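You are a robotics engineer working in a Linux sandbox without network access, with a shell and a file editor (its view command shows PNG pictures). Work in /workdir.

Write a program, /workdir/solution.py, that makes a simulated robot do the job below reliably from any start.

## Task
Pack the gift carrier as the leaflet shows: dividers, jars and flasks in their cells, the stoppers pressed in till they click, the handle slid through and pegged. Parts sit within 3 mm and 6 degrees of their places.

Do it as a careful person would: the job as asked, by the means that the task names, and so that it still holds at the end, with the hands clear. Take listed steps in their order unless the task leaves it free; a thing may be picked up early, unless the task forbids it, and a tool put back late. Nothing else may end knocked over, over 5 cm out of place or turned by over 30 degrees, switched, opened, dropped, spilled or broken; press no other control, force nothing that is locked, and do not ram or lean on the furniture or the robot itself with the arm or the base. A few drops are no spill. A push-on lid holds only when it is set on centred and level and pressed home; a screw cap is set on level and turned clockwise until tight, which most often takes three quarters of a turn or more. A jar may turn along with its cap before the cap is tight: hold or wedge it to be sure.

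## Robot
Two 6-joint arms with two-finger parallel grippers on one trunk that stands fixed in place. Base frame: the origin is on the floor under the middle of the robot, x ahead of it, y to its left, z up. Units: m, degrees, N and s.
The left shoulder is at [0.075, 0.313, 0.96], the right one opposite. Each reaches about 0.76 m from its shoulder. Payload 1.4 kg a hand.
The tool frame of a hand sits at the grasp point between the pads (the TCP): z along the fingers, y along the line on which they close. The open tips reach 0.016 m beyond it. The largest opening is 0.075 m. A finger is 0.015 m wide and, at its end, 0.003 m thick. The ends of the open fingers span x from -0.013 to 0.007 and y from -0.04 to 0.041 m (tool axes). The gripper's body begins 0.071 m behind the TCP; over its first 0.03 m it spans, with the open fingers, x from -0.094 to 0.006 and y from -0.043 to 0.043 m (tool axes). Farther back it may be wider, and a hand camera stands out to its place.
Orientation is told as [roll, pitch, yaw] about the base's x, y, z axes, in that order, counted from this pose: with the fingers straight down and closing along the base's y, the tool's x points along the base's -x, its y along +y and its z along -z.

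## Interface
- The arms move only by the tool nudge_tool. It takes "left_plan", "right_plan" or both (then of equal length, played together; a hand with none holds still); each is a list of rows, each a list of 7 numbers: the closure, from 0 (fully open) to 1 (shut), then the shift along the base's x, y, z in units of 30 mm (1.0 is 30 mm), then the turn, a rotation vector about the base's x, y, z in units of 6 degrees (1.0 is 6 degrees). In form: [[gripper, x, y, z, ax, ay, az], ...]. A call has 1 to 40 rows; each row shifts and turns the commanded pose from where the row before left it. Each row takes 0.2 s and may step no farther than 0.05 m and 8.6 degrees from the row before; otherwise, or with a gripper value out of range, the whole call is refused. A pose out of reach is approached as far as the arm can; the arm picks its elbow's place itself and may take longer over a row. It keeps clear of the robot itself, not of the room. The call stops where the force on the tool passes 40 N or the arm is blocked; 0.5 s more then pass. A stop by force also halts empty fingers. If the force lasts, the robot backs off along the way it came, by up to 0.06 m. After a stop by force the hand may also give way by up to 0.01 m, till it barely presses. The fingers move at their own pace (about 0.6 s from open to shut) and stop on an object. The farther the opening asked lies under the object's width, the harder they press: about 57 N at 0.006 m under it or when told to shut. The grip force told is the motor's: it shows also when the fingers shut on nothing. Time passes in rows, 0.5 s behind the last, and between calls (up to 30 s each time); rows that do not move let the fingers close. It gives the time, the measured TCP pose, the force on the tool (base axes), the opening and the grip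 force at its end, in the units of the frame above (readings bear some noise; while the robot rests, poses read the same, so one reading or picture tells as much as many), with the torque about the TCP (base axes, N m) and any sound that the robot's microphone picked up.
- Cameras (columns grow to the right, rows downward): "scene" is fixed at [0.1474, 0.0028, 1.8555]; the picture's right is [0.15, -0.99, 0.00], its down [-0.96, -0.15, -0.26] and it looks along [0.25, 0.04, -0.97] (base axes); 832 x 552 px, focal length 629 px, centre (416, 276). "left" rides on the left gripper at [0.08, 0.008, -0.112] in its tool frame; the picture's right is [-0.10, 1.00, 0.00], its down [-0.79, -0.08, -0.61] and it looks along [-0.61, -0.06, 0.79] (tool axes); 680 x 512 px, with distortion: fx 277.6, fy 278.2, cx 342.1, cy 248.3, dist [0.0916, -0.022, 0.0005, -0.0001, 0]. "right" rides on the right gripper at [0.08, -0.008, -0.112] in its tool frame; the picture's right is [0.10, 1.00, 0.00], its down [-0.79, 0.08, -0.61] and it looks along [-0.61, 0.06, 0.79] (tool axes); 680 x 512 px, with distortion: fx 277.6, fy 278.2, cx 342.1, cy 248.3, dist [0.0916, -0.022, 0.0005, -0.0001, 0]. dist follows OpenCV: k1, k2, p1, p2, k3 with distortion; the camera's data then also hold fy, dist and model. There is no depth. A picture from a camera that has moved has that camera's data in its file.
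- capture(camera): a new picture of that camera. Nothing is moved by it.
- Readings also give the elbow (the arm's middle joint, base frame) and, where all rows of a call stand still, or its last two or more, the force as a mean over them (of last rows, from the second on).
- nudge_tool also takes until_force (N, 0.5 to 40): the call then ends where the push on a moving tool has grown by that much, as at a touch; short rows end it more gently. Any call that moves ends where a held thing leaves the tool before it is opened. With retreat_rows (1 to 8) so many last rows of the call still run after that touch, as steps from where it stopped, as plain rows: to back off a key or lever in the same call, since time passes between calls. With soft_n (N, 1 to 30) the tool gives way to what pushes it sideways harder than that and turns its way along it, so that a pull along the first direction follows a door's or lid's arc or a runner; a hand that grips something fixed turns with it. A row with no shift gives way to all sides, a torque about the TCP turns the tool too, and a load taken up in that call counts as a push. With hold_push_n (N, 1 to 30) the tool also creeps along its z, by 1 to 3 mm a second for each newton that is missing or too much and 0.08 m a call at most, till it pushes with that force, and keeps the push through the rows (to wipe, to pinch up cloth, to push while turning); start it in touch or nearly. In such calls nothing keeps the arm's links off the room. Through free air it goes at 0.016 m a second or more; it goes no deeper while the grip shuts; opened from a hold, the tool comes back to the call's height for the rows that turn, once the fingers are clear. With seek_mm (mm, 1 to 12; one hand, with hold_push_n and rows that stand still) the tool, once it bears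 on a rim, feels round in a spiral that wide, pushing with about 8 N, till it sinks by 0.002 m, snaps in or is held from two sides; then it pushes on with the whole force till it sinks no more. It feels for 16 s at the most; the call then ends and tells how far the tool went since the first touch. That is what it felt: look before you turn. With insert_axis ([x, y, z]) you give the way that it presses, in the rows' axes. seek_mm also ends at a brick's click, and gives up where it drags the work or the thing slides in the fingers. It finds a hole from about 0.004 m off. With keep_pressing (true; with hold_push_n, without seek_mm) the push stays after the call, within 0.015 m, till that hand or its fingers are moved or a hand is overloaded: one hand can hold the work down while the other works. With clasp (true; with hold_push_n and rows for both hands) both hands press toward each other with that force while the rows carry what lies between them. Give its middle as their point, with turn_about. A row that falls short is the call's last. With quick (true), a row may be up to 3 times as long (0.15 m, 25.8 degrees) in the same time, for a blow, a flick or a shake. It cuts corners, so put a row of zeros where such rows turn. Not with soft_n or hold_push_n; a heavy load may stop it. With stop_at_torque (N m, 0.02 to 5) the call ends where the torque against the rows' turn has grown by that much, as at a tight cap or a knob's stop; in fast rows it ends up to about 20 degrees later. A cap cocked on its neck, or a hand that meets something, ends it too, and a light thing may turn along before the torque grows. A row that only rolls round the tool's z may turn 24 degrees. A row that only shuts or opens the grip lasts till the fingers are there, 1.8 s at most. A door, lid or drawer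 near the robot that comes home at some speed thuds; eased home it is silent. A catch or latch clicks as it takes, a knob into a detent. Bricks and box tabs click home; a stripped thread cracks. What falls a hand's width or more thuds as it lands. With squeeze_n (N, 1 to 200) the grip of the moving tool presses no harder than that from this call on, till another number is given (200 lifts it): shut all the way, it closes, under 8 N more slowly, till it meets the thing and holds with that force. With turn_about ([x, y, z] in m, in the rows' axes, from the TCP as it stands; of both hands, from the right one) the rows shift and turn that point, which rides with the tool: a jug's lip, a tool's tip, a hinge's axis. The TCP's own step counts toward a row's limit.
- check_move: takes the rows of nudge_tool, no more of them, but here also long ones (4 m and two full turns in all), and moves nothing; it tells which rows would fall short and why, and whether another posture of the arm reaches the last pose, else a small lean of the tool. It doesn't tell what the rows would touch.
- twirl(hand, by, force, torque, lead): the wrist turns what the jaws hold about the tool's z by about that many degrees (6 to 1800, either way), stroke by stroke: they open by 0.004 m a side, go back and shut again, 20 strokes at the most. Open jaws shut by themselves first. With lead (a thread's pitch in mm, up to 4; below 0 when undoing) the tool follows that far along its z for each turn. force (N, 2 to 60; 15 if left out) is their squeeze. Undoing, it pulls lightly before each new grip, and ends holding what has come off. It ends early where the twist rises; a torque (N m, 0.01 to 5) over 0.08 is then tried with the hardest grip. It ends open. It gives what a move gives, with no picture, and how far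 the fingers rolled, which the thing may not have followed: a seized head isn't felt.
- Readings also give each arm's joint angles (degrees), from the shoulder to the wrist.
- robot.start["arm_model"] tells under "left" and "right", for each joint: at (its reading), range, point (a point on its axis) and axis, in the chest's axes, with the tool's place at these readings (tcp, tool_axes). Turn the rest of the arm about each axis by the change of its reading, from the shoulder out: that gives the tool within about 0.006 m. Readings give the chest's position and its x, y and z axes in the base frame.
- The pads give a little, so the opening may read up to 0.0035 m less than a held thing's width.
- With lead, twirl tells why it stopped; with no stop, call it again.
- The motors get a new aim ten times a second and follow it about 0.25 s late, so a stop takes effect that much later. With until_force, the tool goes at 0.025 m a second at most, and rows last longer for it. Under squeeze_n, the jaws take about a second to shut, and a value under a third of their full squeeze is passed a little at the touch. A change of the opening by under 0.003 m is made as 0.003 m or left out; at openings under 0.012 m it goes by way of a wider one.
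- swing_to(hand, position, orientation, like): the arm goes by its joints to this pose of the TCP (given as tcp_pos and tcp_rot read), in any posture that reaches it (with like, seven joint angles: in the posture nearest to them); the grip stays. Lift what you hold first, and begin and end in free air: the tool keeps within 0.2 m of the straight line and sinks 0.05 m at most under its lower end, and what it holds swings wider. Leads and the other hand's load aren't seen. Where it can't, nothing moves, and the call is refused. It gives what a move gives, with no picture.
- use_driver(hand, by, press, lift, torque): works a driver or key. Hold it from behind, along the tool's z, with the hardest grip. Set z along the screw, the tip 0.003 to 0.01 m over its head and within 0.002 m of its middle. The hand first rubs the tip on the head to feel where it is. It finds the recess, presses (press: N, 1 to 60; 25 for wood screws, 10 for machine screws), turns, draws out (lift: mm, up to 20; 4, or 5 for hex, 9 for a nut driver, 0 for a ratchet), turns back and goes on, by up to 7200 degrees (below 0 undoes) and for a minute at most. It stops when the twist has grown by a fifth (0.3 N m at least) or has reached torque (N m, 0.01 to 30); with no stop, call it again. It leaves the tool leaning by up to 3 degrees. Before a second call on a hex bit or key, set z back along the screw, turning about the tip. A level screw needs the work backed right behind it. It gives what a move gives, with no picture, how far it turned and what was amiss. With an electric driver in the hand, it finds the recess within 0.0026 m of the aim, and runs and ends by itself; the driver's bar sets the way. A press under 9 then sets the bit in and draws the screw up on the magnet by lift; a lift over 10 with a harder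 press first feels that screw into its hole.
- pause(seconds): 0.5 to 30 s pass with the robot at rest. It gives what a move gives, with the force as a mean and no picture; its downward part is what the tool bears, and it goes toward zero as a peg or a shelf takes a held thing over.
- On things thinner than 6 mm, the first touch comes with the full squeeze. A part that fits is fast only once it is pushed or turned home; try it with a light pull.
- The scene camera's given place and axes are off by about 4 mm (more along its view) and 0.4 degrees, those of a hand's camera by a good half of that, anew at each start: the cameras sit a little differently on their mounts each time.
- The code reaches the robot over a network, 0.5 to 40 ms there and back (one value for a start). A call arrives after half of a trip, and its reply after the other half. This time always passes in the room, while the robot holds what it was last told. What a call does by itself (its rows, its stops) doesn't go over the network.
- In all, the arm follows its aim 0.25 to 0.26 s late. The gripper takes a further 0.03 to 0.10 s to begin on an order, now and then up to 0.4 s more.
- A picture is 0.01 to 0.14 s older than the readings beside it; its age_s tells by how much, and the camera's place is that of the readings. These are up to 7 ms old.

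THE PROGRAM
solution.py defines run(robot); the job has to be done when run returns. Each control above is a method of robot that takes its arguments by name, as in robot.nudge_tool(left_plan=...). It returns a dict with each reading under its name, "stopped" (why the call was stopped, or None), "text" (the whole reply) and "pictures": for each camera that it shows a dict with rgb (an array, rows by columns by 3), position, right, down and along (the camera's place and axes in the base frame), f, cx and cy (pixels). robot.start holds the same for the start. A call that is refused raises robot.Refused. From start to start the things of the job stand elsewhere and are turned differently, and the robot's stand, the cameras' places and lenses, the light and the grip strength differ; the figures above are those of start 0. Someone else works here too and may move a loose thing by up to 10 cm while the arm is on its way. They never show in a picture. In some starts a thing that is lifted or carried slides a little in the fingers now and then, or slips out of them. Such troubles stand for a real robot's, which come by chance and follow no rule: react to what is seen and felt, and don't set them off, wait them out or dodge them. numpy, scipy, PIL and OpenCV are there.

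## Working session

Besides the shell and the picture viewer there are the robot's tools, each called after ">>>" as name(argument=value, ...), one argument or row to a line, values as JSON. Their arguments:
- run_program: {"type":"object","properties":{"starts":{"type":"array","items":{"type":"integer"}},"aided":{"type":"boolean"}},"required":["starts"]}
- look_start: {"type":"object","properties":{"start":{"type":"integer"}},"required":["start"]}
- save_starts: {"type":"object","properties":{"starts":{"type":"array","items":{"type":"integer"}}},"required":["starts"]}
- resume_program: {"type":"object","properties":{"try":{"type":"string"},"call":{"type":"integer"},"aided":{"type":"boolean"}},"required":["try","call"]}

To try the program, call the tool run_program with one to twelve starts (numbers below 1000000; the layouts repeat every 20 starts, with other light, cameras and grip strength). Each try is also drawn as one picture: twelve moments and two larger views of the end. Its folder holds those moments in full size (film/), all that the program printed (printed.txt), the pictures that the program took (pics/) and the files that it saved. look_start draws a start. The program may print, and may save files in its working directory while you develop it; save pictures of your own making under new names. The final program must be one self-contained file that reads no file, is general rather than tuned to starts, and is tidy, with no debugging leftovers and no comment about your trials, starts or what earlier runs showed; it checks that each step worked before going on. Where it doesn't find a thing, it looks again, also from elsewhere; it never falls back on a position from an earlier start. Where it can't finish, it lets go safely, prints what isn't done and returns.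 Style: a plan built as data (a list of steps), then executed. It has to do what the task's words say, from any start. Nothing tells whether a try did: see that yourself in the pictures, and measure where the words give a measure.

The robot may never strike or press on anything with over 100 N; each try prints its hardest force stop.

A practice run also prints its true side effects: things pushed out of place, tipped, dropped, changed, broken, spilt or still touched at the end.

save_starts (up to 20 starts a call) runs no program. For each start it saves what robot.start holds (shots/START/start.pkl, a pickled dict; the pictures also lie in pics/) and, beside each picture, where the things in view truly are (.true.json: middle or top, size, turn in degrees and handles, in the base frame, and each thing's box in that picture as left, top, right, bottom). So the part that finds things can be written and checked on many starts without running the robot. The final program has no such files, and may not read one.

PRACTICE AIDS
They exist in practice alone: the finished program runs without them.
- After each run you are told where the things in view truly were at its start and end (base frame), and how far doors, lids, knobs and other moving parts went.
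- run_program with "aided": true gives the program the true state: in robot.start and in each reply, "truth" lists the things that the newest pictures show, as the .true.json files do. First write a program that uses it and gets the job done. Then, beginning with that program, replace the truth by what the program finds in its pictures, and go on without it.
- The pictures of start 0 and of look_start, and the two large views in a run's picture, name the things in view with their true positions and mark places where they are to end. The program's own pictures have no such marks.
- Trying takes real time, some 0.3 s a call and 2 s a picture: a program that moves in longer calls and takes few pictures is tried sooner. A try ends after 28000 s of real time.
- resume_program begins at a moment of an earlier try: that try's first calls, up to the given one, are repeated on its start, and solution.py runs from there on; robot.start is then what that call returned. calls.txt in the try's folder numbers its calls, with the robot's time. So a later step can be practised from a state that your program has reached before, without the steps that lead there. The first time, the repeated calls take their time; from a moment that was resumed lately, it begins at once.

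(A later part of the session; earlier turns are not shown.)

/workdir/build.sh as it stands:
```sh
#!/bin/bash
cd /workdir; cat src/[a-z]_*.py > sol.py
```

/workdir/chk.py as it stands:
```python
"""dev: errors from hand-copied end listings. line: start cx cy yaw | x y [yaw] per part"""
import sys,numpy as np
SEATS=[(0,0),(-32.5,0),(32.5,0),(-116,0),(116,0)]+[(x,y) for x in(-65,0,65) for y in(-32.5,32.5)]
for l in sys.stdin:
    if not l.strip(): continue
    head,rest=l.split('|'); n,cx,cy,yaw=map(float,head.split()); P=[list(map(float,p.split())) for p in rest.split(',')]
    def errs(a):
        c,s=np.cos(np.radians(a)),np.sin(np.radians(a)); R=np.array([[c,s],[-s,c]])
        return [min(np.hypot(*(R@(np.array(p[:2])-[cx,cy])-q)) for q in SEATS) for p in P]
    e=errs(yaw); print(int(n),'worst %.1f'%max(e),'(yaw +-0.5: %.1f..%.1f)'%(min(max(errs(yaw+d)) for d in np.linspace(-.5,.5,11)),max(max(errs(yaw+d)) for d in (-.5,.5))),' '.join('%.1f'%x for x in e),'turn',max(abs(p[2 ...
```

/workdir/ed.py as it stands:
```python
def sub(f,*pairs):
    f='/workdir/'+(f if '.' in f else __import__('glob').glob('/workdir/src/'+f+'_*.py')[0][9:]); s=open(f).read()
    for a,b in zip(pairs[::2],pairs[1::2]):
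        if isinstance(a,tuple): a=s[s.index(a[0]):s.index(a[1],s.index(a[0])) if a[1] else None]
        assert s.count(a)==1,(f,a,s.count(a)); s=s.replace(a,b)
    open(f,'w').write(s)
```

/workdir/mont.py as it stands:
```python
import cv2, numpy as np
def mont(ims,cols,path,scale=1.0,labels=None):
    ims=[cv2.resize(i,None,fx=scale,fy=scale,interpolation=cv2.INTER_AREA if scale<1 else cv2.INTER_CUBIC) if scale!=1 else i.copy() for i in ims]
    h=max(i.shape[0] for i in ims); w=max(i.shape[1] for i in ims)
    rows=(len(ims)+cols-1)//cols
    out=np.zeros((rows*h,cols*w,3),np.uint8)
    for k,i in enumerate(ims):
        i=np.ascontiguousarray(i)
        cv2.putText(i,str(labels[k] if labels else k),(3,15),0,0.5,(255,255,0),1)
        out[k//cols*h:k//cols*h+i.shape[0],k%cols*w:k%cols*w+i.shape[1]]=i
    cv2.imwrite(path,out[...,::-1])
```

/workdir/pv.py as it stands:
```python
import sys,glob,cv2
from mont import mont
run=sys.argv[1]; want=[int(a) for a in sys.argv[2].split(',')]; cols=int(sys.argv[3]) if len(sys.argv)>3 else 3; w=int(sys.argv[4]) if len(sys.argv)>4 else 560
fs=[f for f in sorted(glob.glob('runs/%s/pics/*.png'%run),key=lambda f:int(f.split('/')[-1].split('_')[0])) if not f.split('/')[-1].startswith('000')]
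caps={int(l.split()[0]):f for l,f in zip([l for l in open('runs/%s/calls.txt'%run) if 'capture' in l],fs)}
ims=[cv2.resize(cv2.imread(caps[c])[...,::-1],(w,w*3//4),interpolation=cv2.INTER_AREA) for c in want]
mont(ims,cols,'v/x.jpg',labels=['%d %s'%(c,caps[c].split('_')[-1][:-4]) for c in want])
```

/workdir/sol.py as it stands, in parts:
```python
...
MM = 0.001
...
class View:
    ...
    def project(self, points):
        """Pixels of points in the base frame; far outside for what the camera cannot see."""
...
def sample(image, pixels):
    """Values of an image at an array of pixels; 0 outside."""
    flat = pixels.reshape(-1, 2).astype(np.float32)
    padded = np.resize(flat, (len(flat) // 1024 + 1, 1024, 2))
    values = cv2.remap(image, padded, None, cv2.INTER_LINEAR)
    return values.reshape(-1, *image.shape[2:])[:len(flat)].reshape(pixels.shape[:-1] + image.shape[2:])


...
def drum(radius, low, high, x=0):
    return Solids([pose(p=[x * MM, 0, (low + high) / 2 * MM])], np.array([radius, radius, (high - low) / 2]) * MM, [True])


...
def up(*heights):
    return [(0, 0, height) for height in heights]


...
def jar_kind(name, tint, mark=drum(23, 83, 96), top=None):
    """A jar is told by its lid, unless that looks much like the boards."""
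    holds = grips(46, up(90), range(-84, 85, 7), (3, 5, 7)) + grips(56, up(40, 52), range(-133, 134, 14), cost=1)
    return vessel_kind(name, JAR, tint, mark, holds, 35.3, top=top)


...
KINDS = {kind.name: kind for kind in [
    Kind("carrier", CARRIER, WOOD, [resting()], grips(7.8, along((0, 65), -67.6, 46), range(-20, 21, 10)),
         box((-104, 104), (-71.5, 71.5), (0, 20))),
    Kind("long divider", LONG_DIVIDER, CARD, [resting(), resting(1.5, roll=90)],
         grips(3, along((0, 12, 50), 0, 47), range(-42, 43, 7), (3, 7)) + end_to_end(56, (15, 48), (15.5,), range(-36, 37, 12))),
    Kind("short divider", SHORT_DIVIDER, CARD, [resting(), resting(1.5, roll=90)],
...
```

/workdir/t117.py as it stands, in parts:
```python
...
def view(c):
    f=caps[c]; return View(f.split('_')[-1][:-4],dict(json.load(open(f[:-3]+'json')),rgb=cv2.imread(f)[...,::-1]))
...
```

```bash
cd /workdir && cp -r src src_fallback5 && cp sol.py fallback5.py && python - <<'EOF'
from ed import sub
sub('l','''        total += np.mean(weight * np.minimum(sample(view.rgb, view.project(points))[..., 2] / 50 - 1, 1), axis=0)
''','''        blue = sample(view.rgb, view.project(points))[..., 2]
        paper = max(thing.kind.paper, 0.4 * np.max(np.sum(seen * blue, axis=0) / (seen.sum(axis=0) + 0.5)))
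        total += np.mean(weight * np.minimum(blue / paper - 1, 1), axis=0)
''','''    Its label is where the views show paper, which is bluer than the contents, or else where they show nothing.
''','''    Its label is where the views show paper, or else where they show nothing. Paper is bluer than the contents,
    and not much darker than the brightest part of the vessel in that view.
''')
sub('e','''What is filled has a label, from the height `label` up.
''','''What is filled has a label, from the height `label` up,
    whose blue is at least `paper`.
''','sure=0.58, label=None, top=None):','sure=0.58, label=None, top=None, paper=50):',
'self.mark, self.sure, self.label, self.top = mark or shape.solids, sure, label, top','self.mark, self.sure, self.label, self.top, self.paper = mark or shape.solids, sure, label, top, paper',
'label, lying=90, top=None):','label, lying=90, **looks):','0.48, label * MM, top)','0.48, label * MM, **looks)',
'mark=drum(23, 83, 96), top=None):','mark=drum(23, 83, 96), **looks):','holds, 35.3, top=top)','holds, 35.3, **looks)',
'jar_kind("plum butter jar", (-22, 20, 0.7, 0.4))','jar_kind("plum butter jar", (-22, 20, 0.7, 0.4), paper=70)')
EOF
./build.sh; python -c "
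import sol
print([(k.name,k.paper,k.top) for k in sol.KINDS.values()])"; awk '$1>285 && $1<362 {printf "%s:%s%s ",$1,$2,($4=="capture"?"c":"")}' runs/065_start220/calls.txt
```

```text
[('carrier', 50, None), ('long divider', 50, None), ('short divider', 50, None), ('handle', 50, None), ('ajvar jar', 50, None), ('plum butter jar', 70, None), ('flask', 50, None), ('apricot jar', 50, (59.5, 4, 1.13, 0.11)), ('peg', 50, None), ('stopper', 50, None)]
286:450.5 287:451.5 288:452.6 289:453.5 290:455.5 291:461.5 292:467.1 293:467.1c 294:467.1c 295:468.4 296:469.4 297:470.4 298:471.3 299:472.3 300:473.2 301:474.1 302:475.3 303:476.2 304:477.2 305:478.1 306:479.1 307:479.1c 308:479.1c 309:480.5 310:481.5 311:482.4 312:483.4 313:484.3 314:485.4 315:487.8 316:487.8c 317:487.9c 318:493.0 319:496.4 320:496.4c 321:499.0 322:499.0c 323:500.2 324:501.5 325:502.7 326:503.6 327:504.8 328:505.7 329:506.6 330:507.8 331:508.7 332:511.1 333:512.1 334:513.1 335:518.2 336:518.2c 337:520.8 338:520.9c 339:523.2 340:523.2c 341:530.6 342:530.6c 343:536.5 344:536.5c 345:539.5 346:539.5c 347:541.3 348:541.4c 349:543.9 350:543.9c 351:550.9 352:550.9c 353:554.3 354:554.3c 355:557.7 356:557.7c 357:561.1 358:561.1c 359:561.2c 360:566.2 361:571.3 
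```

```bash
cd /workdir && python pv.py 065_start220 316,317,320,322,336,338,340,358,359 3 600; grep -n "def travel" -A42 src/h_arm.py
```

```text
233:    def travel(self, goal, opening=None, rest=2, tries=3):
234-        """Goes to true joint angles round all that is known to stand in the way, setting the opening meanwhile.
235-
236-        A stretched arm sways, so it is given more time to come to rest. The robot's own aim cannot be read
237-        and may drift from the one noted here, which is therefore drawn towards where the empty hand stops.
238-        """
239-        path = Route(self, goal, self.opening if opening is None else opening).find()
240-        if opening is not None:
241-            self.closure = 1 - opening / OPEN
242-        self.lead, self.refuge = np.zeros(6), None
243-        aims = []
244-        for a, b in zip(path, path[1:]):
245-            poses = stepped(self.chain.as_read(np.linspace(a, b, 40)), self.lead)
246-            aims += self.paced(poses if aims else np.r_[self.aim[None], poses[1:]], (28 if self.held else 40) * MM)
247-        stopped = self.send(aims, rest + 4 * int(goal[2] < STRETCHED))
248-        if stopped == OUT_OF_REACH and tries > 1:
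249-            return self.travel(goal, opening, rest, tries - 1)
250-        if not self.held:
251-            self.aim = stepped(self.aim, 0.25 * step_to(self.aim, self.read))
252-        return expect(stopped, f"the {self.side} arm was stopped on its way")
253-
254-
```

View /workdir/v/x.jpg

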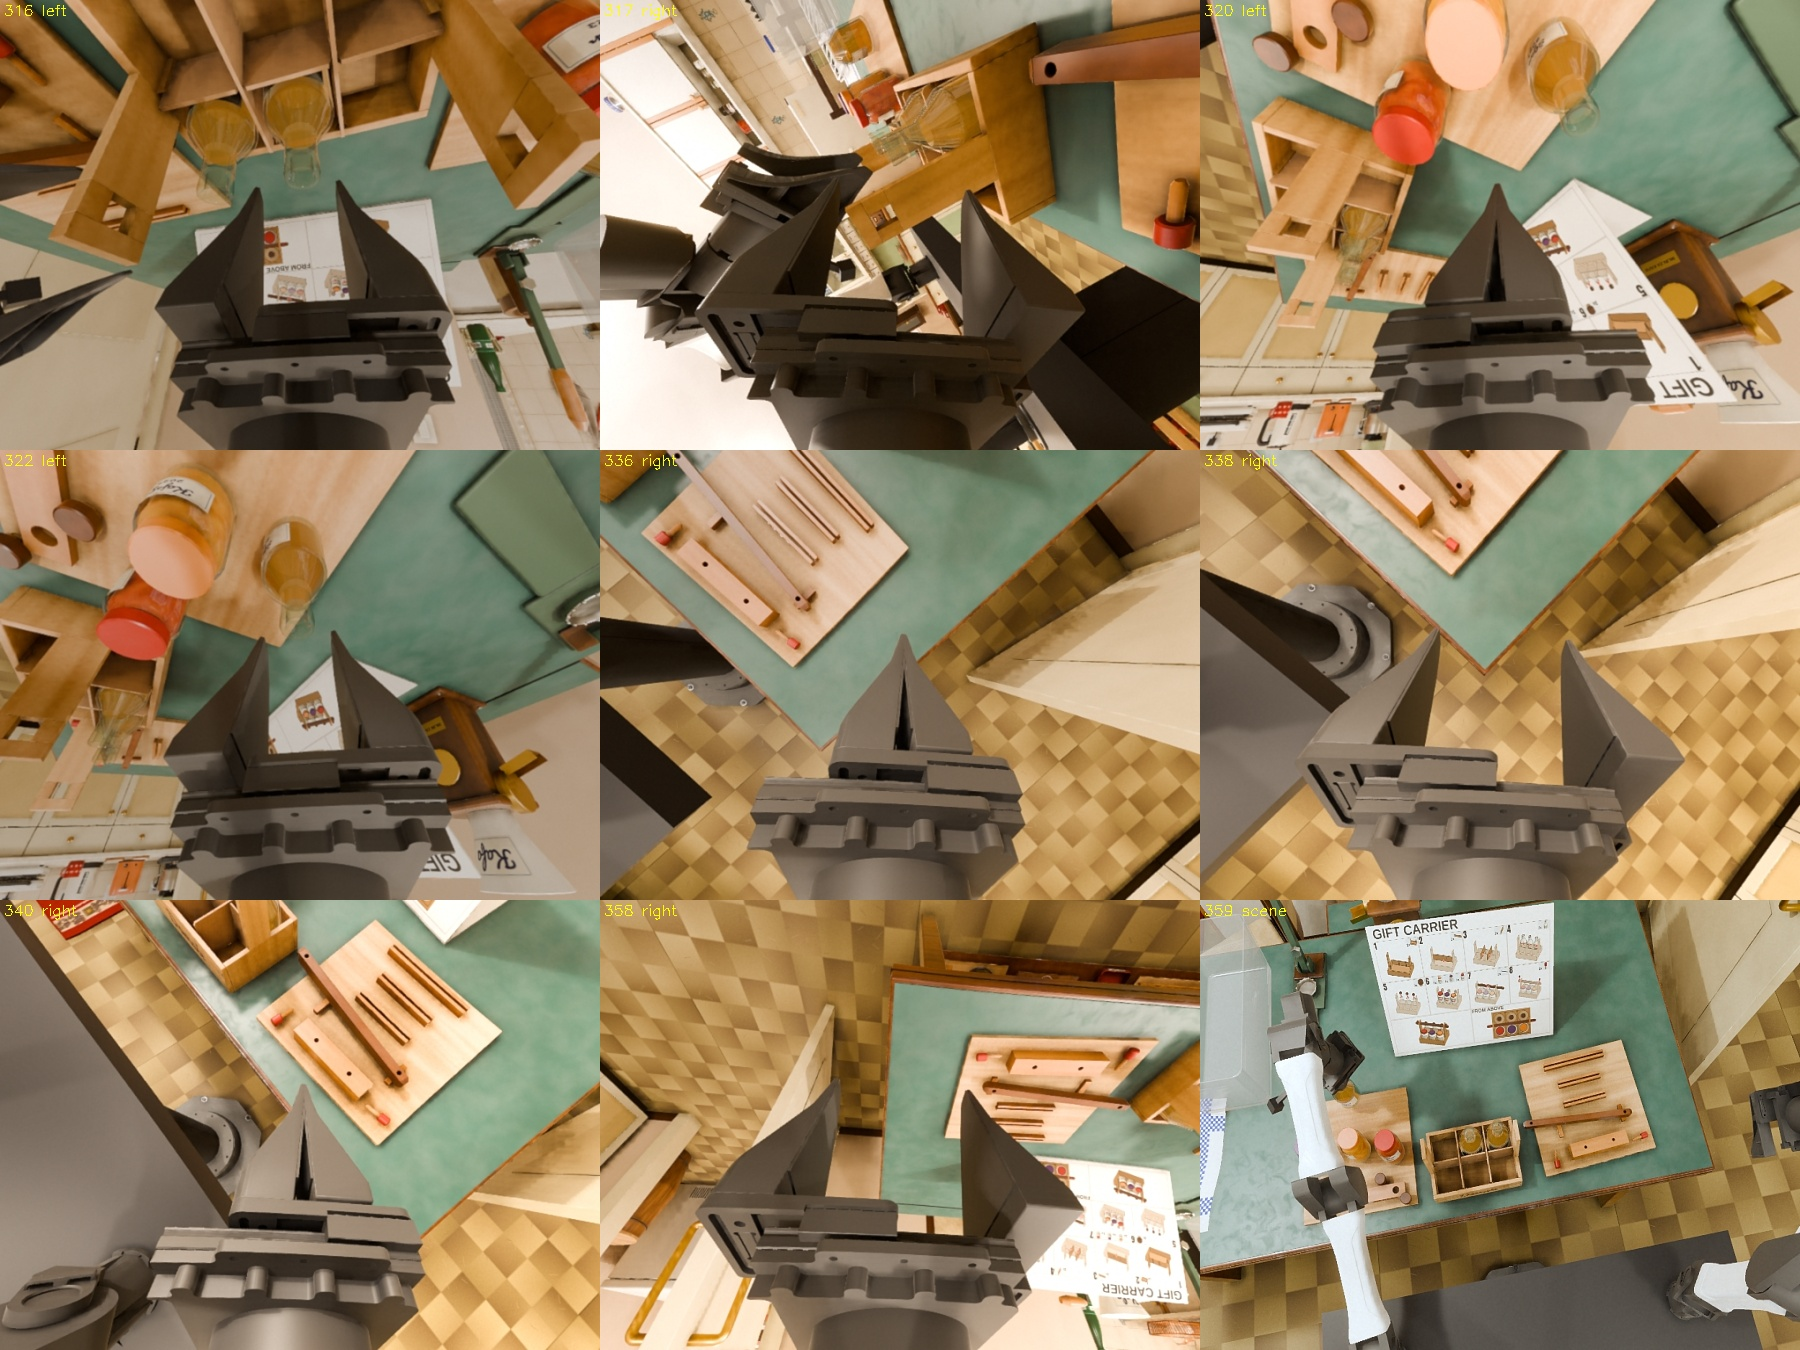

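```bash
cd /workdir && ./build.sh && cp sol.py solution.py
```

```text
(no output)
```

>>> run_program(
  starts=[206,210,214,215,216,218,219,240],
)

```text
start 206: the program ran to its end; ended at 1570 s after 1112 calls; force stops 0; side effects: none; picture: runs/066_start206/film.png
truly, at the start (base frame, m): gift carrier middle [0.426, 0.081, 0.846], turned -76.0 degrees; long card divider middle [0.547, -0.198, 0.798], turned -88.0 degrees; carrier handle middle [0.397, -0.202, 0.787], turned -88.0 degrees; small ajvar jar middle [0.436, 0.267, 0.818], turned 15.0 degrees; brandy flask middle [0.521, 0.59, 0.787], turned 2.0 degrees; small plum butter jar middle [0.428, 0.573, 0.788], turned 2.0 degrees; brandy flask middle [0.518, 0.37, 0.827], turned -90.0 degrees; small apricot jar middle [0.418, 0.37, 0.818], turned -90.0 degrees; brandy flask middle [0.518, 0.282, 0.827], turned -90.0 degrees; short card divider middle [0.497, -0.199, 0.798], turned -88.0 degrees; handle peg middle [0.364, -0.295, 0.777], turned -108.0 degrees; short card divider middle [0.449, -0.201, 0.798], turned -88.0 degrees; handle peg middle [0.334, -0.319, 0.777], turned 17.0 degrees; flask stopper middle [0.362, 0.447, 0.783], turned -125.0 degrees; flask stopper middle [0.333, 0.37, 0.784], turned -90.0 degrees; flask stopper middle [0.333, 0.187, 0.773], turned -60.0 degrees
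truly, at the end (base frame, m): gift carrier middle [0.365, 0.058, 0.846], turned -89.0 degrees; long card divider middle [0.365, 0.058, 0.794], turned -89.0 degrees; carrier handle middle [0.365, 0.058, 0.909], turned -89.0 degrees; small ajvar jar middle [0.331, 0.121, 0.814], turned -87.0 degrees; brandy flask middle [0.396, 0.123, 0.823], turned -89.0 degrees; small plum butter jar middle [0.333, 0.056, 0.814], turned -89.0 degrees; brandy flask middle [0.399, 0.057, 0.823], turned -88.0 degrees; small apricot jar middle [0.334, -0.008, 0.814], turned -90.0 degrees; brandy flask middle [0.398, -0.005, 0.823], turned -88.0 degrees; short card divider middle [0.365, 0.026, 0.794], turned -179.0 degrees; handle peg middle [0.366, -0.059, 0.914], turned -176.0 degrees; short card divider middle [0.365, 0.09, 0.794], turned -180.0 degrees; handle peg middle [0.363, 0.174, 0.914], turned -153.0 degrees; flask stopper middle [0.399, 0.057, 0.883], turned -166.0 degrees; flask stopper middle [0.398, -0.005, 0.883], turned 100.0 degrees; flask stopper middle [0.396, 0.123, 0.883], turned -29.0 degrees
Trying again: the left hand is held up
Trying again: the fingers missed the plum butter jar
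The carrier is packed.

start 210: the program ran to its end; ended at 1507 s after 1113 calls; force stops 0; side effects: none; picture: runs/066_start210/film.png
truly, at the start (base frame, m): gift carrier middle [0.425, 0.036, 0.846], turned -93.0 degrees; long card divider middle [0.492, -0.233, 0.798], turned -85.0 degrees; carrier handle middle [0.343, -0.247, 0.787], turned -85.0 degrees; small ajvar jar middle [0.368, 0.232, 0.818], turned -90.0 degrees; brandy flask middle [0.457, 0.42, 0.827], turned -92.0 degrees; small plum butter jar middle [0.37, 0.446, 0.818], turned 111.0 degrees; brandy flask middle [0.468, 0.32, 0.827], turned -90.0 degrees; small apricot jar middle [0.358, 0.315, 0.818], turned 64.0 degrees; brandy flask middle [0.473, 0.204, 0.827], turned 86.0 degrees; short card divider middle [0.443, -0.238, 0.798], turned -85.0 degrees; handle peg middle [0.309, -0.24, 0.777], turned -166.0 degrees; short card divider middle [0.395, -0.242, 0.798], turned -85.0 degrees; handle peg middle [0.308, -0.363, 0.777], turned -157.0 degrees; flask stopper middle [0.256, 0.219, 0.784], turned -61.0 degrees; flask stopper middle [0.225, 0.304, 0.771], turned -59.0 degrees; flask stopper middle [0.264, 0.465, 0.773], turned 37.0 degrees
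truly, at the end (base frame, m): gift carrier middle [0.365, 0.035, 0.846], turned -90.0 degrees; long card divider middle [0.364, 0.035, 0.794], turned -90.0 degrees; carrier handle middle [0.364, 0.035, 0.909], turned -90.0 degrees; small ajvar jar middle [0.332, 0.099, 0.814], turned -90.0 degrees; brandy flask middle [0.397, -0.031, 0.823], turned -89.0 degrees; small plum butter jar middle [0.332, 0.034, 0.814], turned -90.0 degrees; brandy flask middle [0.396, 0.036, 0.823], turned -91.0 degrees; small apricot jar middle [0.333, -0.028, 0.814], turned -90.0 degrees; brandy flask middle [0.397, 0.099, 0.823], turned -90.0 degrees; short card divider middle [0.364, 0.003, 0.794], turned 180.0 degrees; handle peg middle [0.364, 0.151, 0.914], turned 120.0 degrees; short card divider middle [0.364, 0.067, 0.794], turned 180.0 degrees; handle peg middle [0.364, -0.08, 0.914], turned -158.0 degrees; flask stopper middle [0.397, 0.099, 0.883], turned -144.0 degrees; flask stopper middle [0.396, 0.036, 0.883], turned 114.0 degrees; flask stopper middle [0.397, -0.031, 0.883], turned -101.0 degrees
Trying again: the left arm was stopped: out of reach
Trying again: the left arm was stopped on its way: stopped in row 5 (left hand): the held thing left the tool; the commanded pose is now the measured one
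The carrier is packed.

start 214: the program ran to its end; ended at 1502 s after 1101 calls; force stops 0; side effects: none; picture: runs/066_start214/film.png
truly, at the start (base frame, m): gift carrier middle [0.523, -0.01, 0.846], turned -90.0 degrees; long card divider middle [0.599, -0.288, 0.798], turned -91.0 degrees; carrier handle middle [0.458, -0.407, 0.783], turned -98.0 degrees; small ajvar jar middle [0.472, 0.183, 0.818], turned -91.0 degrees; brandy flask middle [0.564, 0.38, 0.827], turned -175.0 degrees; small plum butter jar middle [0.472, 0.388, 0.818], turned -113.0 degrees; brandy flask middle [0.554, 0.282, 0.827], turned -61.0 degrees; small apricot jar middle [0.475, 0.271, 0.818], turned -91.0 degrees; brandy flask middle [0.572, 0.181, 0.827], turned -91.0 degrees; short card divider middle [0.549, -0.287, 0.798], turned -91.0 degrees; handle peg middle [0.414, -0.265, 0.777], turned -179.0 degrees; short card divider middle [0.501, -0.285, 0.798], turned -91.0 degrees; handle peg middle [0.41, -0.391, 0.777], turned -127.0 degrees; flask stopper middle [0.376, 0.395, 0.784], turned -81.0 degrees; flask stopper middle [0.366, 0.313, 0.784], turned -67.0 degrees; flask stopper middle [0.363, 0.169, 0.784], turned 48.0 degrees
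truly, at the end (base frame, m): gift carrier middle [0.41, -0.004, 0.846], turned -92.0 degrees; long card divider middle [0.409, -0.004, 0.794], turned -92.0 degrees; carrier handle middle [0.41, -0.003, 0.909], turned 88.0 degrees; small ajvar jar middle [0.38, 0.061, 0.814], turned -96.0 degrees; brandy flask middle [0.441, -0.005, 0.823], turned -92.0 degrees; small plum butter jar middle [0.379, -0.001, 0.814], turned -90.0 degrees; brandy flask middle [0.44, -0.07, 0.823], turned -85.0 degrees; small apricot jar middle [0.375, -0.067, 0.814], turned -92.0 degrees; brandy flask middle [0.446, 0.061, 0.823], turned -93.0 degrees; short card divider middle [0.408, -0.036, 0.794], turned 178.0 degrees; handle peg middle [0.413, 0.113, 0.914], turned -61.0 degrees; short card divider middle [0.411, 0.028, 0.794], turned 178.0 degrees; handle peg middle [0.407, -0.119, 0.914], turned 152.0 degrees; flask stopper middle [0.446, 0.06, 0.883], turned 162.0 degrees; flask stopper middle [0.441, -0.005, 0.883], turned -112.0 degrees; flask stopper middle [0.44, -0.07, 0.883], turned -32.0 degrees
The carrier is packed.

start 215: the program ran to its end; ended at 1563 s after 1136 calls; force stops 0; side effects: none; picture: runs/066_start215/film.png
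truly, at the start (base frame, m): gift carrier middle [0.475, 0.054, 0.846], turned -89.0 degrees; long card divider middle [0.553, -0.244, 0.798], turned -84.0 degrees; carrier handle middle [0.404, -0.26, 0.787], turned -84.0 degrees; small ajvar jar middle [0.418, 0.232, 0.818], turned -90.0 degrees; brandy flask middle [0.509, 0.537, 0.787], turned 180.0 degrees; small plum butter jar middle [0.37, 0.529, 0.788], turned 2.0 degrees; brandy flask middle [0.518, 0.32, 0.827], turned -90.0 degrees; small apricot jar middle [0.418, 0.32, 0.818], turned -90.0 degrees; brandy flask middle [0.518, 0.232, 0.827], turned -90.0 degrees; short card divider middle [0.503, -0.249, 0.798], turned -84.0 degrees; handle peg middle [0.348, -0.375, 0.777], turned -132.0 degrees; short card divider middle [0.455, -0.254, 0.798], turned -84.0 degrees; handle peg middle [0.367, -0.234, 0.777], turned -3.0 degrees; flask stopper middle [0.307, 0.465, 0.774], turned -8.0 degrees; flask stopper middle [0.288, 0.389, 0.774], turned -146.0 degrees; flask stopper middle [0.29, 0.281, 0.774], turned -171.0 degrees
truly, at the end (base frame, m): gift carrier middle [0.378, 0.017, 0.846], turned -91.0 degrees; long card divider middle [0.377, 0.017, 0.794], turned -91.0 degrees; carrier handle middle [0.378, 0.018, 0.909], turned -91.0 degrees; small ajvar jar middle [0.348, 0.082, 0.814], turned -90.0 degrees; brandy flask middle [0.41, 0.082, 0.823], turned -97.0 degrees; small plum butter jar middle [0.345, 0.019, 0.814], turned -91.0 degrees; brandy flask middle [0.411, 0.018, 0.823], turned -90.0 degrees; small apricot jar middle [0.344, -0.046, 0.814], turned -92.0 degrees; brandy flask middle [0.407, -0.048, 0.823], turned -92.0 degrees; short card divider middle [0.377, -0.015, 0.794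], turned 179.0 degrees; handle peg middle [0.38, 0.134, 0.914], turned -171.0 degrees; short card divider middle [0.378, 0.05, 0.794], turned -1.0 degrees; handle peg middle [0.376, -0.098, 0.914], turned -164.0 degrees; flask stopper middle [0.41, 0.082, 0.883], turned -76.0 degrees; flask stopper middle [0.407, -0.048, 0.883], turned 74.0 degrees; flask stopper middle [0.411, 0.018, 0.883], turned -179.0 degrees
The carrier is packed.

start 216: the program ran to its end; ended at 1058 s after 774 calls; force stops 0; side effects: none; picture: runs/066_start216/film.png
truly, at the start (base frame, m): gift carrier middle [0.437, 0.033, 0.846], turned -102.0 degrees; long card divider middle [0.547, -0.256, 0.798], turned -94.0 degrees; carrier handle middle [0.397, -0.246, 0.787], turned -94.0 degrees; small ajvar jar middle [0.418, 0.282, 0.818], turned -90.0 degrees; brandy flask middle [0.518, 0.458, 0.827], turned -90.0 degrees; small plum butter jar middle [0.437, 0.49, 0.818], turned -55.0 degrees; brandy flask middle [0.518, 0.37, 0.827], turned -90.0 degrees; small apricot jar middle [0.399, 0.379, 0.818], turned -177.0 degrees; brandy flask middle [0.518, 0.282, 0.827], turned -90.0 degrees; short card divider middle [0.497, -0.253, 0.798], turned -94.0 degrees; handle peg middle [0.358, -0.338, 0.777], turned -35.0 degrees; short card divider middle [0.449, -0.25, 0.798], turned -94.0 degrees; handle peg middle [0.419, -0.331, 0.777], turned -2.0 degrees; flask stopper middle [0.299, 0.451, 0.783], turned 55.0 degrees; flask stopper middle [0.333, 0.37, 0.784], turned -90.0 degrees; flask stopper middle [0.333, 0.282, 0.784], turned -90.0 degrees
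truly, at the end (base frame, m): gift carrier middle [0.369, 0.033, 0.846], turned -89.0 degrees; long card divider middle [0.369, 0.033, 0.794], turned -89.0 degrees; carrier handle middle [0.369, 0.032, 0.909], turned -89.0 degrees; small ajvar jar middle [0.336, 0.097, 0.814], turned -90.0 degrees; brandy flask middle [0.403, 0.033, 0.823], turned -91.0 degrees; small plum butter jar middle [0.338, 0.033, 0.814], turned -89.0 degrees; brandy flask middle [0.402, 0.098, 0.823], turned -90.0 degrees; small apricot jar middle [0.337, -0.032, 0.814], turned -90.0 degrees; brandy flask middle [0.403, -0.032, 0.823], turned -89.0 degrees; short card divider middle [0.37, 0.0, 0.794], turned -180.0 degrees; handle peg middle [0.367, 0.149, 0.914], turned -174.0 degrees; short card divider middle [0.369, 0.065, 0.794], turned -180.0 degrees; handle peg middle [0.371, -0.083, 0.914], turned 151.0 degrees; flask stopper middle [0.403, -0.032, 0.883], turned -34.0 degrees; flask stopper middle [0.402, 0.098, 0.883], turned 18.0 degrees; flask stopper middle [0.403, 0.033, 0.883], turned -66.0 degrees
The carrier is packed.

start 218: the program ran to its end; ended at 1215 s after 907 calls; force stops 0; side effects: none; picture: runs/066_start218/film.png
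truly, at the start (base frame, m): gift carrier middle [0.434, 0.046, 0.846], turned -88.0 degrees; long card divider middle [0.543, -0.221, 0.798], turned -91.0 degrees; carrier handle middle [0.393, -0.217, 0.787], turned -91.0 degrees; small ajvar jar middle [0.442, 0.289, 0.818], turned -73.0 degrees; brandy flask middle [0.525, 0.49, 0.827], turned -96.0 degrees; small plum butter jar middle [0.405, 0.483, 0.818], turned 160.0 degrees; brandy flask middle [0.524, 0.364, 0.827], turned -93.0 degrees; small apricot jar middle [0.424, 0.369, 0.818], turned -93.0 degrees; brandy flask middle [0.52, 0.276, 0.827], turned -93.0 degrees; short card divider middle [0.493, -0.22, 0.798], turned -91.0 degrees; handle peg middle [0.312, -0.283, 0.792], turned -154.0 degrees; short card divider middle [0.445, -0.219, 0.798], turned -91.0 degrees; handle peg middle [0.452, -0.334, 0.777], turned -51.0 degrees; flask stopper middle [0.341, 0.248, 0.783], turned -176.0 degrees; flask stopper middle [0.339, 0.373, 0.784], turned -93.0 degrees; flask stopper middle [0.337, 0.507, 0.783], turned 43.0 degrees
truly, at the end (base frame, m): gift carrier middle [0.38, 0.054, 0.846], turned -90.0 degrees; long card divider middle [0.38, 0.054, 0.794], turned -90.0 degrees; carrier handle middle [0.38, 0.056, 0.909], turned -90.0 degrees; small ajvar jar middle [0.348, 0.119, 0.814], turned -91.0 degrees; brandy flask middle [0.413, 0.054, 0.823], turned -90.0 degrees; small plum butter jar middle [0.347, 0.054, 0.814], turned -90.0 degrees; brandy flask middle [0.412, 0.119, 0.823], turned -91.0 degrees; small apricot jar middle [0.348, -0.011, 0.814], turned -90.0 degrees; brandy flask middle [0.413, -0.011, 0.823], turned -88.0 degrees; short card divider middle [0.38, 0.022, 0.794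], turned -180.0 degrees; handle peg middle [0.381, 0.172, 0.914], turned -140.0 degrees; short card divider middle [0.38, 0.086, 0.794], turned -180.0 degrees; handle peg middle [0.379, -0.06, 0.914], turned -150.0 degrees; flask stopper middle [0.412, 0.119, 0.883], turned -132.0 degrees; flask stopper middle [0.413, 0.054, 0.883], turned 174.0 degrees; flask stopper middle [0.413, -0.011, 0.883], turned -94.0 degrees
Trying again: the peg lies otherwise in the hand than planned
The carrier is packed.

start 219: the program ran to its end; ended at 1250 s after 935 calls; force stops 0; side effects: none; picture: runs/066_start219/film.png
truly, at the start (base frame, m): gift carrier middle [0.518, -0.023, 0.846], turned -88.0 degrees; long card divider middle [0.591, -0.301, 0.798], turned -92.0 degrees; carrier handle middle [0.441, -0.295, 0.787], turned -92.0 degrees; small ajvar jar middle [0.463, 0.181, 0.818], turned -87.0 degrees; brandy flask middle [0.549, 0.379, 0.827], turned -81.0 degrees; small plum butter jar middle [0.439, 0.387, 0.818], turned 21.0 degrees; brandy flask middle [0.558, 0.274, 0.827], turned -87.0 degrees; small apricot jar middle [0.477, 0.276, 0.818], turned -89.0 degrees; brandy flask middle [0.544, 0.153, 0.827], turned -55.0 degrees; short card divider middle [0.541, -0.299, 0.798], turned -92.0 degrees; handle peg middle [0.399, -0.366, 0.777], turned 110.0 degrees; short card divider middle [0.493, -0.297, 0.798], turned -92.0 degrees; handle peg middle [0.555, -0.4, 0.777], turned -147.0 degrees; flask stopper middle [0.351, 0.193, 0.784], turned 89.0 degrees; flask stopper middle [0.395, 0.312, 0.784], turned 158.0 degrees; flask stopper middle [0.61, 0.401, 0.773], turned -141.0 degrees
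truly, at the end (base frame, m): gift carrier middle [0.409, -0.014, 0.846], turned -91.0 degrees; long card divider middle [0.409, -0.014, 0.794], turned -90.0 degrees; carrier handle middle [0.409, -0.015, 0.909], turned -90.0 degrees; small ajvar jar middle [0.378, 0.051, 0.814], turned -91.0 degrees; brandy flask middle [0.443, -0.015, 0.823], turned -90.0 degrees; small plum butter jar middle [0.378, -0.014, 0.814], turned -90.0 degrees; brandy flask middle [0.441, 0.05, 0.823], turned -89.0 degrees; small apricot jar middle [0.375, -0.078, 0.814], turned -90.0 degrees; brandy flask middle [0.441, -0.078, 0.823], turned -91.0 degrees; short card divider middle [0.409, -0.046, 0.794], turned 179.0 degrees; handle peg middle [0.409, 0.101, 0.914], turned -62.0 degrees; short card divider middle [0.409, 0.018, 0.794], turned 179.0 degrees; handle peg middle [0.409, -0.13, 0.914], turned -166.0 degrees; flask stopper middle [0.441, -0.078, 0.883], turned 10.0 degrees; flask stopper middle [0.443, -0.015, 0.883], turned 116.0 degrees; flask stopper middle [0.441, 0.05, 0.883], turned 165.0 degrees
The carrier is packed.

start 240: the program ran to its end; ended at 1324 s after 984 calls; force stops 0; side effects: none; picture: runs/066_start240/film.png
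truly, at the start (base frame, m): gift carrier middle [0.505, 0.102, 0.846], turned -93.0 degrees; long card divider middle [0.604, -0.207, 0.798], turned -86.0 degrees; carrier handle middle [0.461, -0.183, 0.787], turned -93.0 degrees; small ajvar jar middle [0.466, 0.275, 0.818], turned -90.0 degrees; brandy flask middle [0.566, 0.451, 0.827], turned -90.0 degrees; small plum butter jar middle [0.485, 0.453, 0.818], turned 119.0 degrees; brandy flask middle [0.566, 0.363, 0.827], turned -90.0 degrees; small apricot jar middle [0.484, 0.356, 0.818], turned -145.0 degrees; brandy flask middle [0.566, 0.275, 0.827], turned -90.0 degrees; short card divider middle [0.554, -0.21, 0.798], turned -86.0 degrees; handle peg middle [0.367, -0.162, 0.777], turned -9.0 degrees; short card divider middle [0.506, -0.213, 0.798], turned -86.0 degrees; handle peg middle [0.397, -0.326, 0.777], turned 11.0 degrees; flask stopper middle [0.417, 0.427, 0.783], turned 91.0 degrees; flask stopper middle [0.408, 0.307, 0.784], turned 47.0 degrees; flask stopper middle [0.358, 0.252, 0.784], turned 91.0 degrees
truly, at the end (base frame, m): gift carrier middle [0.409, 0.084, 0.846], turned -90.0 degrees; long card divider middle [0.41, 0.084, 0.794], turned -90.0 degrees; carrier handle middle [0.409, 0.084, 0.909], turned -90.0 degrees; small ajvar jar middle [0.377, 0.149, 0.814], turned -90.0 degrees; brandy flask middle [0.442, 0.083, 0.823], turned -90.0 degrees; small plum butter jar middle [0.377, 0.084, 0.814], turned -98.0 degrees; brandy flask middle [0.442, 0.019, 0.823], turned -89.0 degrees; small apricot jar middle [0.377, 0.02, 0.814], turned -89.0 degrees; brandy flask middle [0.441, 0.149, 0.823], turned -91.0 degrees; short card divider middle [0.409, 0.052, 0.794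], turned -180.0 degrees; handle peg middle [0.41, -0.032, 0.914], turned 162.0 degrees; short card divider middle [0.409, 0.117, 0.794], turned 180.0 degrees; handle peg middle [0.408, 0.2, 0.914], turned -165.0 degrees; flask stopper middle [0.441, 0.149, 0.883], turned 14.0 degrees; flask stopper middle [0.442, 0.083, 0.883], turned 16.0 degrees; flask stopper middle [0.442, 0.019, 0.883], turned -10.0 degrees
The carrier is packed.
```

```bash
cd /workdir && python chk.py <<EOF
206 365 58 -89| 365 58,331 121 -87,396 123 -89,333 56 -89,399 57 -88,334 -8 -90,398 -5 -88,365 26,366 -59,365 90,363 174
210 365 35 -90| 364 35,332 99 -90,397 -31 -89,332 34 -90,396 36 -91,333 -28 -90,397 99 -90,364 3,364 151,364 67,364 -80
214 410 -4 -92| 409 -4,380 61 -96,441 -5 -92,379 -1 -90,440 -70 -85,375 -67 -92,446 61 -93,408 -36,413 113,411 28,407 -119
215 378 17 -91| 377 17,348 82 -90,410 82 -97,345 19 -91,411 18 -90,344 -46 -92,407 -48 -92,377 -15,380 134,378 50,376 -98
216 369 33 -89| 369 33,336 97 -90,403 33 -91,338 33 -89,402 98 -90,337 -32 -90,403 -32 -89,370 0,367 149,369 65,371 -83
218 380 54 -90| 380 54,348 119 -91,413 54 -90,347 54 -90,412 119 -91,348 -11 -90,413 -11 -88,380 22,381 172,380 86,379 -60
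219 409 -14 -91| 409 -14,378 51 -91,443 -15 -90,378 -14 -90,441 50 -89,375 -78 -90,441 -78 -91,409 -46,409 101,409 18,409 -130
240 409 84 -90| 410 84,377 149 -90,442 83 -90,377 84 -98,442 19 -89,377 20 -89,441 149 -91,409 52,410 -32,409 117,408 200
EOF
grep -n "def vantage" -B2 -A48 src/k_plan.py; grep -n "def side_view" -A25 src/k_plan.py
```

```text
206 worst 2.2 (yaw +-0.5: 2.0..2.4) 0.0 1.5 0.7 1.5 2.2 0.6 1.6 0.8 1.4 0.8 0.0 turn 2.0
210 worst 2.1 (yaw +-0.5: 2.0..2.3) 1.0 1.1 1.1 1.1 1.8 2.1 1.1 1.1 1.0 1.1 1.4 turn 1.0
214 worst 2.4 (yaw +-0.5: 2.2..2.6) 1.0 1.1 1.5 2.4 0.2 0.9 1.7 1.0 1.5 0.5 1.4 turn 7.0
215 worst 2.4 (yaw +-0.5: 2.1..2.9) 1.0 1.5 1.7 1.5 1.6 1.5 2.4 0.7 1.0 0.8 1.0 turn 6.0
216 worst 1.7 (yaw +-0.5: 1.5..2.4) 0.0 0.8 1.6 1.6 1.7 0.8 0.7 0.7 0.0 0.8 0.0 turn 2.0
218 worst 2.2 (yaw +-0.5: 2.0..2.8) 0.0 0.5 0.5 0.5 0.5 0.5 0.5 0.5 2.2 0.5 2.2 turn 2.0
219 worst 2.3 (yaw +-0.5: 1.6..3.2) 0.0 0.7 1.6 1.6 1.7 0.6 1.7 0.8 2.3 0.8 2.0 turn 2.0
240 worst 1.1 (yaw +-0.5: 1.1..2.0) 1.0 0.5 1.1 0.5 0.5 1.1 0.5 0.5 1.0 0.5 1.0 turn 8.0
184-
185-
186:def vantage(rig, arm, points, across, solids, screens):
187-    """Joint angles from which a hand's camera sees the points well, looking along the axis `across` if it can."""
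188-    count, draw, centre = 20000, rig.draw, points.mean(axis=0)
189-    bearing, rise, roll, pitch = draw.uniform([-180, 8, -180, -28], [180, 70, 180, 4], (count, 4)).T[..., None] * DEG
190-    distance = draw.uniform(0.16, 0.42, (count, 1))
191-    along_ray = turn(bearing * EZ) @ turn((np.pi / 2 + rise) * EY) @ turn(roll * EZ)
192-    cameras = pose(along_ray @ turn(pitch * EX), centre - distance * along_ray[..., 2])
193-    q = arm.chain.solve(cameras @ inverse(arm.chain.mount))
194-    worth = (0.25 + np.abs(along_ray[..., 2] @ across) ** 2) / distance[:, 0] - 0.5 * norm(np.nan_to_num(q - arm.q) * JOINT_COST)
195-    live = np.flatnonzero((arm.chain.slack(q) > 7 * DEG) & (np.abs(q[:, 4]) < 65 * DEG)
196-                          & (norm(arm.chain.frames(q)[1][:, 4, :2] - arm.chain.base[:2]) > 0.12))
197-    batches = np.array_split(live[np.argsort(-worth[live])], len(live) // 300 + 1)
198-    live = list(itertools.islice((k for batch in batches for k in batch[arm.clearance(q[batch], solids, OPEN) > 1.4 * ROOM]), 80))
199-    if not len(live):
200-        raise NoWay(f"the {arm.side} camera cannot get a view")
201-    return q[max(live, key=lambda k: worth[k] * (1 - screens.hides(points, cameras[k, :3, 3]).mean()) ** 2)]
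202-
203-
204-def side_view(rig, arm, thing, tool):
205-    """Joint angles not far from a pose of the tool, from which the camera sees a thing from one side, past the shut fingers."""
206-    shifts = rig.draw.uniform([-60, -60, -45], [30, 60, 0], (120, 3)) * MM
207-    tools, points, screens = tool @ pose(p=shifts), carry(thing.T, thing.kind.probes), rig.table.screens(thing)
208-    q, fingers = arm.chain.solve(tools), finger_solids(0)
209-    room = np.min([arm.clearance(q, rig.obstacles(arm), opening) for opening in (0, OPEN / 2, OPEN)], axis=0)
210-    live = np.flatnonzero((arm.chain.slack(q) > 4 * DEG) & (room > 0.8 * ROOM))
211-
212-    def worth(k):
213-        hidden = (screens + fingers.at(tools[k])).hides(points, (tools[k] @ arm.chain.mount)[:3, 3])
214-        return (1 - hidden.mean()) * (0.04 + abs(shifts[k, 1] + 8 * MM * SIDES[arm.side])) / (0.2 + norm(shifts[k]))
215-
216-    if not len(live):
217-        raise NoWay(f"there is no room beside the {thing.kind.name}")
218-    return q[max(live, key=worth)]
219-
220-
221-def berth_for_carrier(rig, carrier):
222-    """The pose, square and near the robot, to which the carrier can be slid, or its own if that is as good."""
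223-    table = rig.table
224-    around = table.solids(carrier) + table.fittings
225-    outline = carrier.kind.skin[(carrier.kind.skin[:, 2] < 30 * MM) & (np.abs(carrier.kind.skin[:, :2]) > [0.1, 0.07]).any(axis=1)]
226-    x, y, yaw = np.meshgrid(np.arange(0.30, 0.5, 0.01), carrier.T[1, 3] + np.arange(-0.06, 0.061, 0.006), np.arange(-105, -74, 5) * DEG)
227-    poses = np.r_[carrier.T[None], pose(turn(yaw.reshape(-1, 1) * EZ), np.c_[x.ravel(), y.ravel(), np.full(x.size, TABLE)])]
228-    poses = poses[(poses[:, 0, 3] > table.edge + 0.088) | (np.arange(len(poses)) == 0)]
229-    gaps = around.gap(carry(poses, outline[::3])).min(axis=1)
230-    cost = (((poses[:, 0, 3] - 0.36) / 0.04) ** 2 + (poses[:, 1, 3] / 0.15) ** 2 + ((heading(poses[:, :3, 0]) / DEG + 90) / 8) ** 2
231-            + 6 * np.exp(-gaps / (8 * MM)))
232-    cost[0] -= 1.5
233-    for k in np.argsort(cost):
234-        passed = stepped(carrier.T, step_to(carrier.T, poses[k]) * np.linspace(0, 1, 12)[:, None])
204:def side_view(rig, arm, thing, tool):
205-    """Joint angles not far from a pose of the tool, from which the camera sees a thing from one side, past the shut fingers."""
206-    shifts = rig.draw.uniform([-60, -60, -45], [30, 60, 0], (120, 3)) * MM
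207-    tools, points, screens = tool @ pose(p=shifts), carry(thing.T, thing.kind.probes), rig.table.screens(thing)
208-    q, fingers = arm.chain.solve(tools), finger_solids(0)
209-    room = np.min([arm.clearance(q, rig.obstacles(arm), opening) for opening in (0, OPEN / 2, OPEN)], axis=0)
210-    live = np.flatnonzero((arm.chain.slack(q) > 4 * DEG) & (room > 0.8 * ROOM))
211-
212-    def worth(k):
213-        hidden = (screens + fingers.at(tools[k])).hides(points, (tools[k] @ arm.chain.mount)[:3, 3])
214-        return (1 - hidden.mean()) * (0.04 + abs(shifts[k, 1] + 8 * MM * SIDES[arm.side])) / (0.2 + norm(shifts[k]))
215-
216-    if not len(live):
217-        raise NoWay(f"there is no room beside the {thing.kind.name}")
218-    return q[max(live, key=worth)]
219-
220-
221-def berth_for_carrier(rig, carrier):
222-    """The pose, square and near the robot, to which the carrier can be slid, or its own if that is as good."""
223-    table = rig.table
224-    around = table.solids(carrier) + table.fittings
225-    outline = carrier.kind.skin[(carrier.kind.skin[:, 2] < 30 * MM) & (np.abs(carrier.kind.skin[:, :2]) > [0.1, 0.07]).any(axis=1)]
226-    x, y, yaw = np.meshgrid(np.arange(0.30, 0.5, 0.01), carrier.T[1, 3] + np.arange(-0.06, 0.061, 0.006), np.arange(-105, -74, 5) * DEG)
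227-    poses = np.r_[carrier.T[None], pose(turn(yaw.reshape(-1, 1) * EZ), np.c_[x.ravel(), y.ravel(), np.full(x.size, TABLE)])]
228-    poses = poses[(poses[:, 0, 3] > table.edge + 0.088) | (np.arange(len(poses)) == 0)]
229-    gaps = around.gap(carry(poses, outline[::3])).min(axis=1)
```

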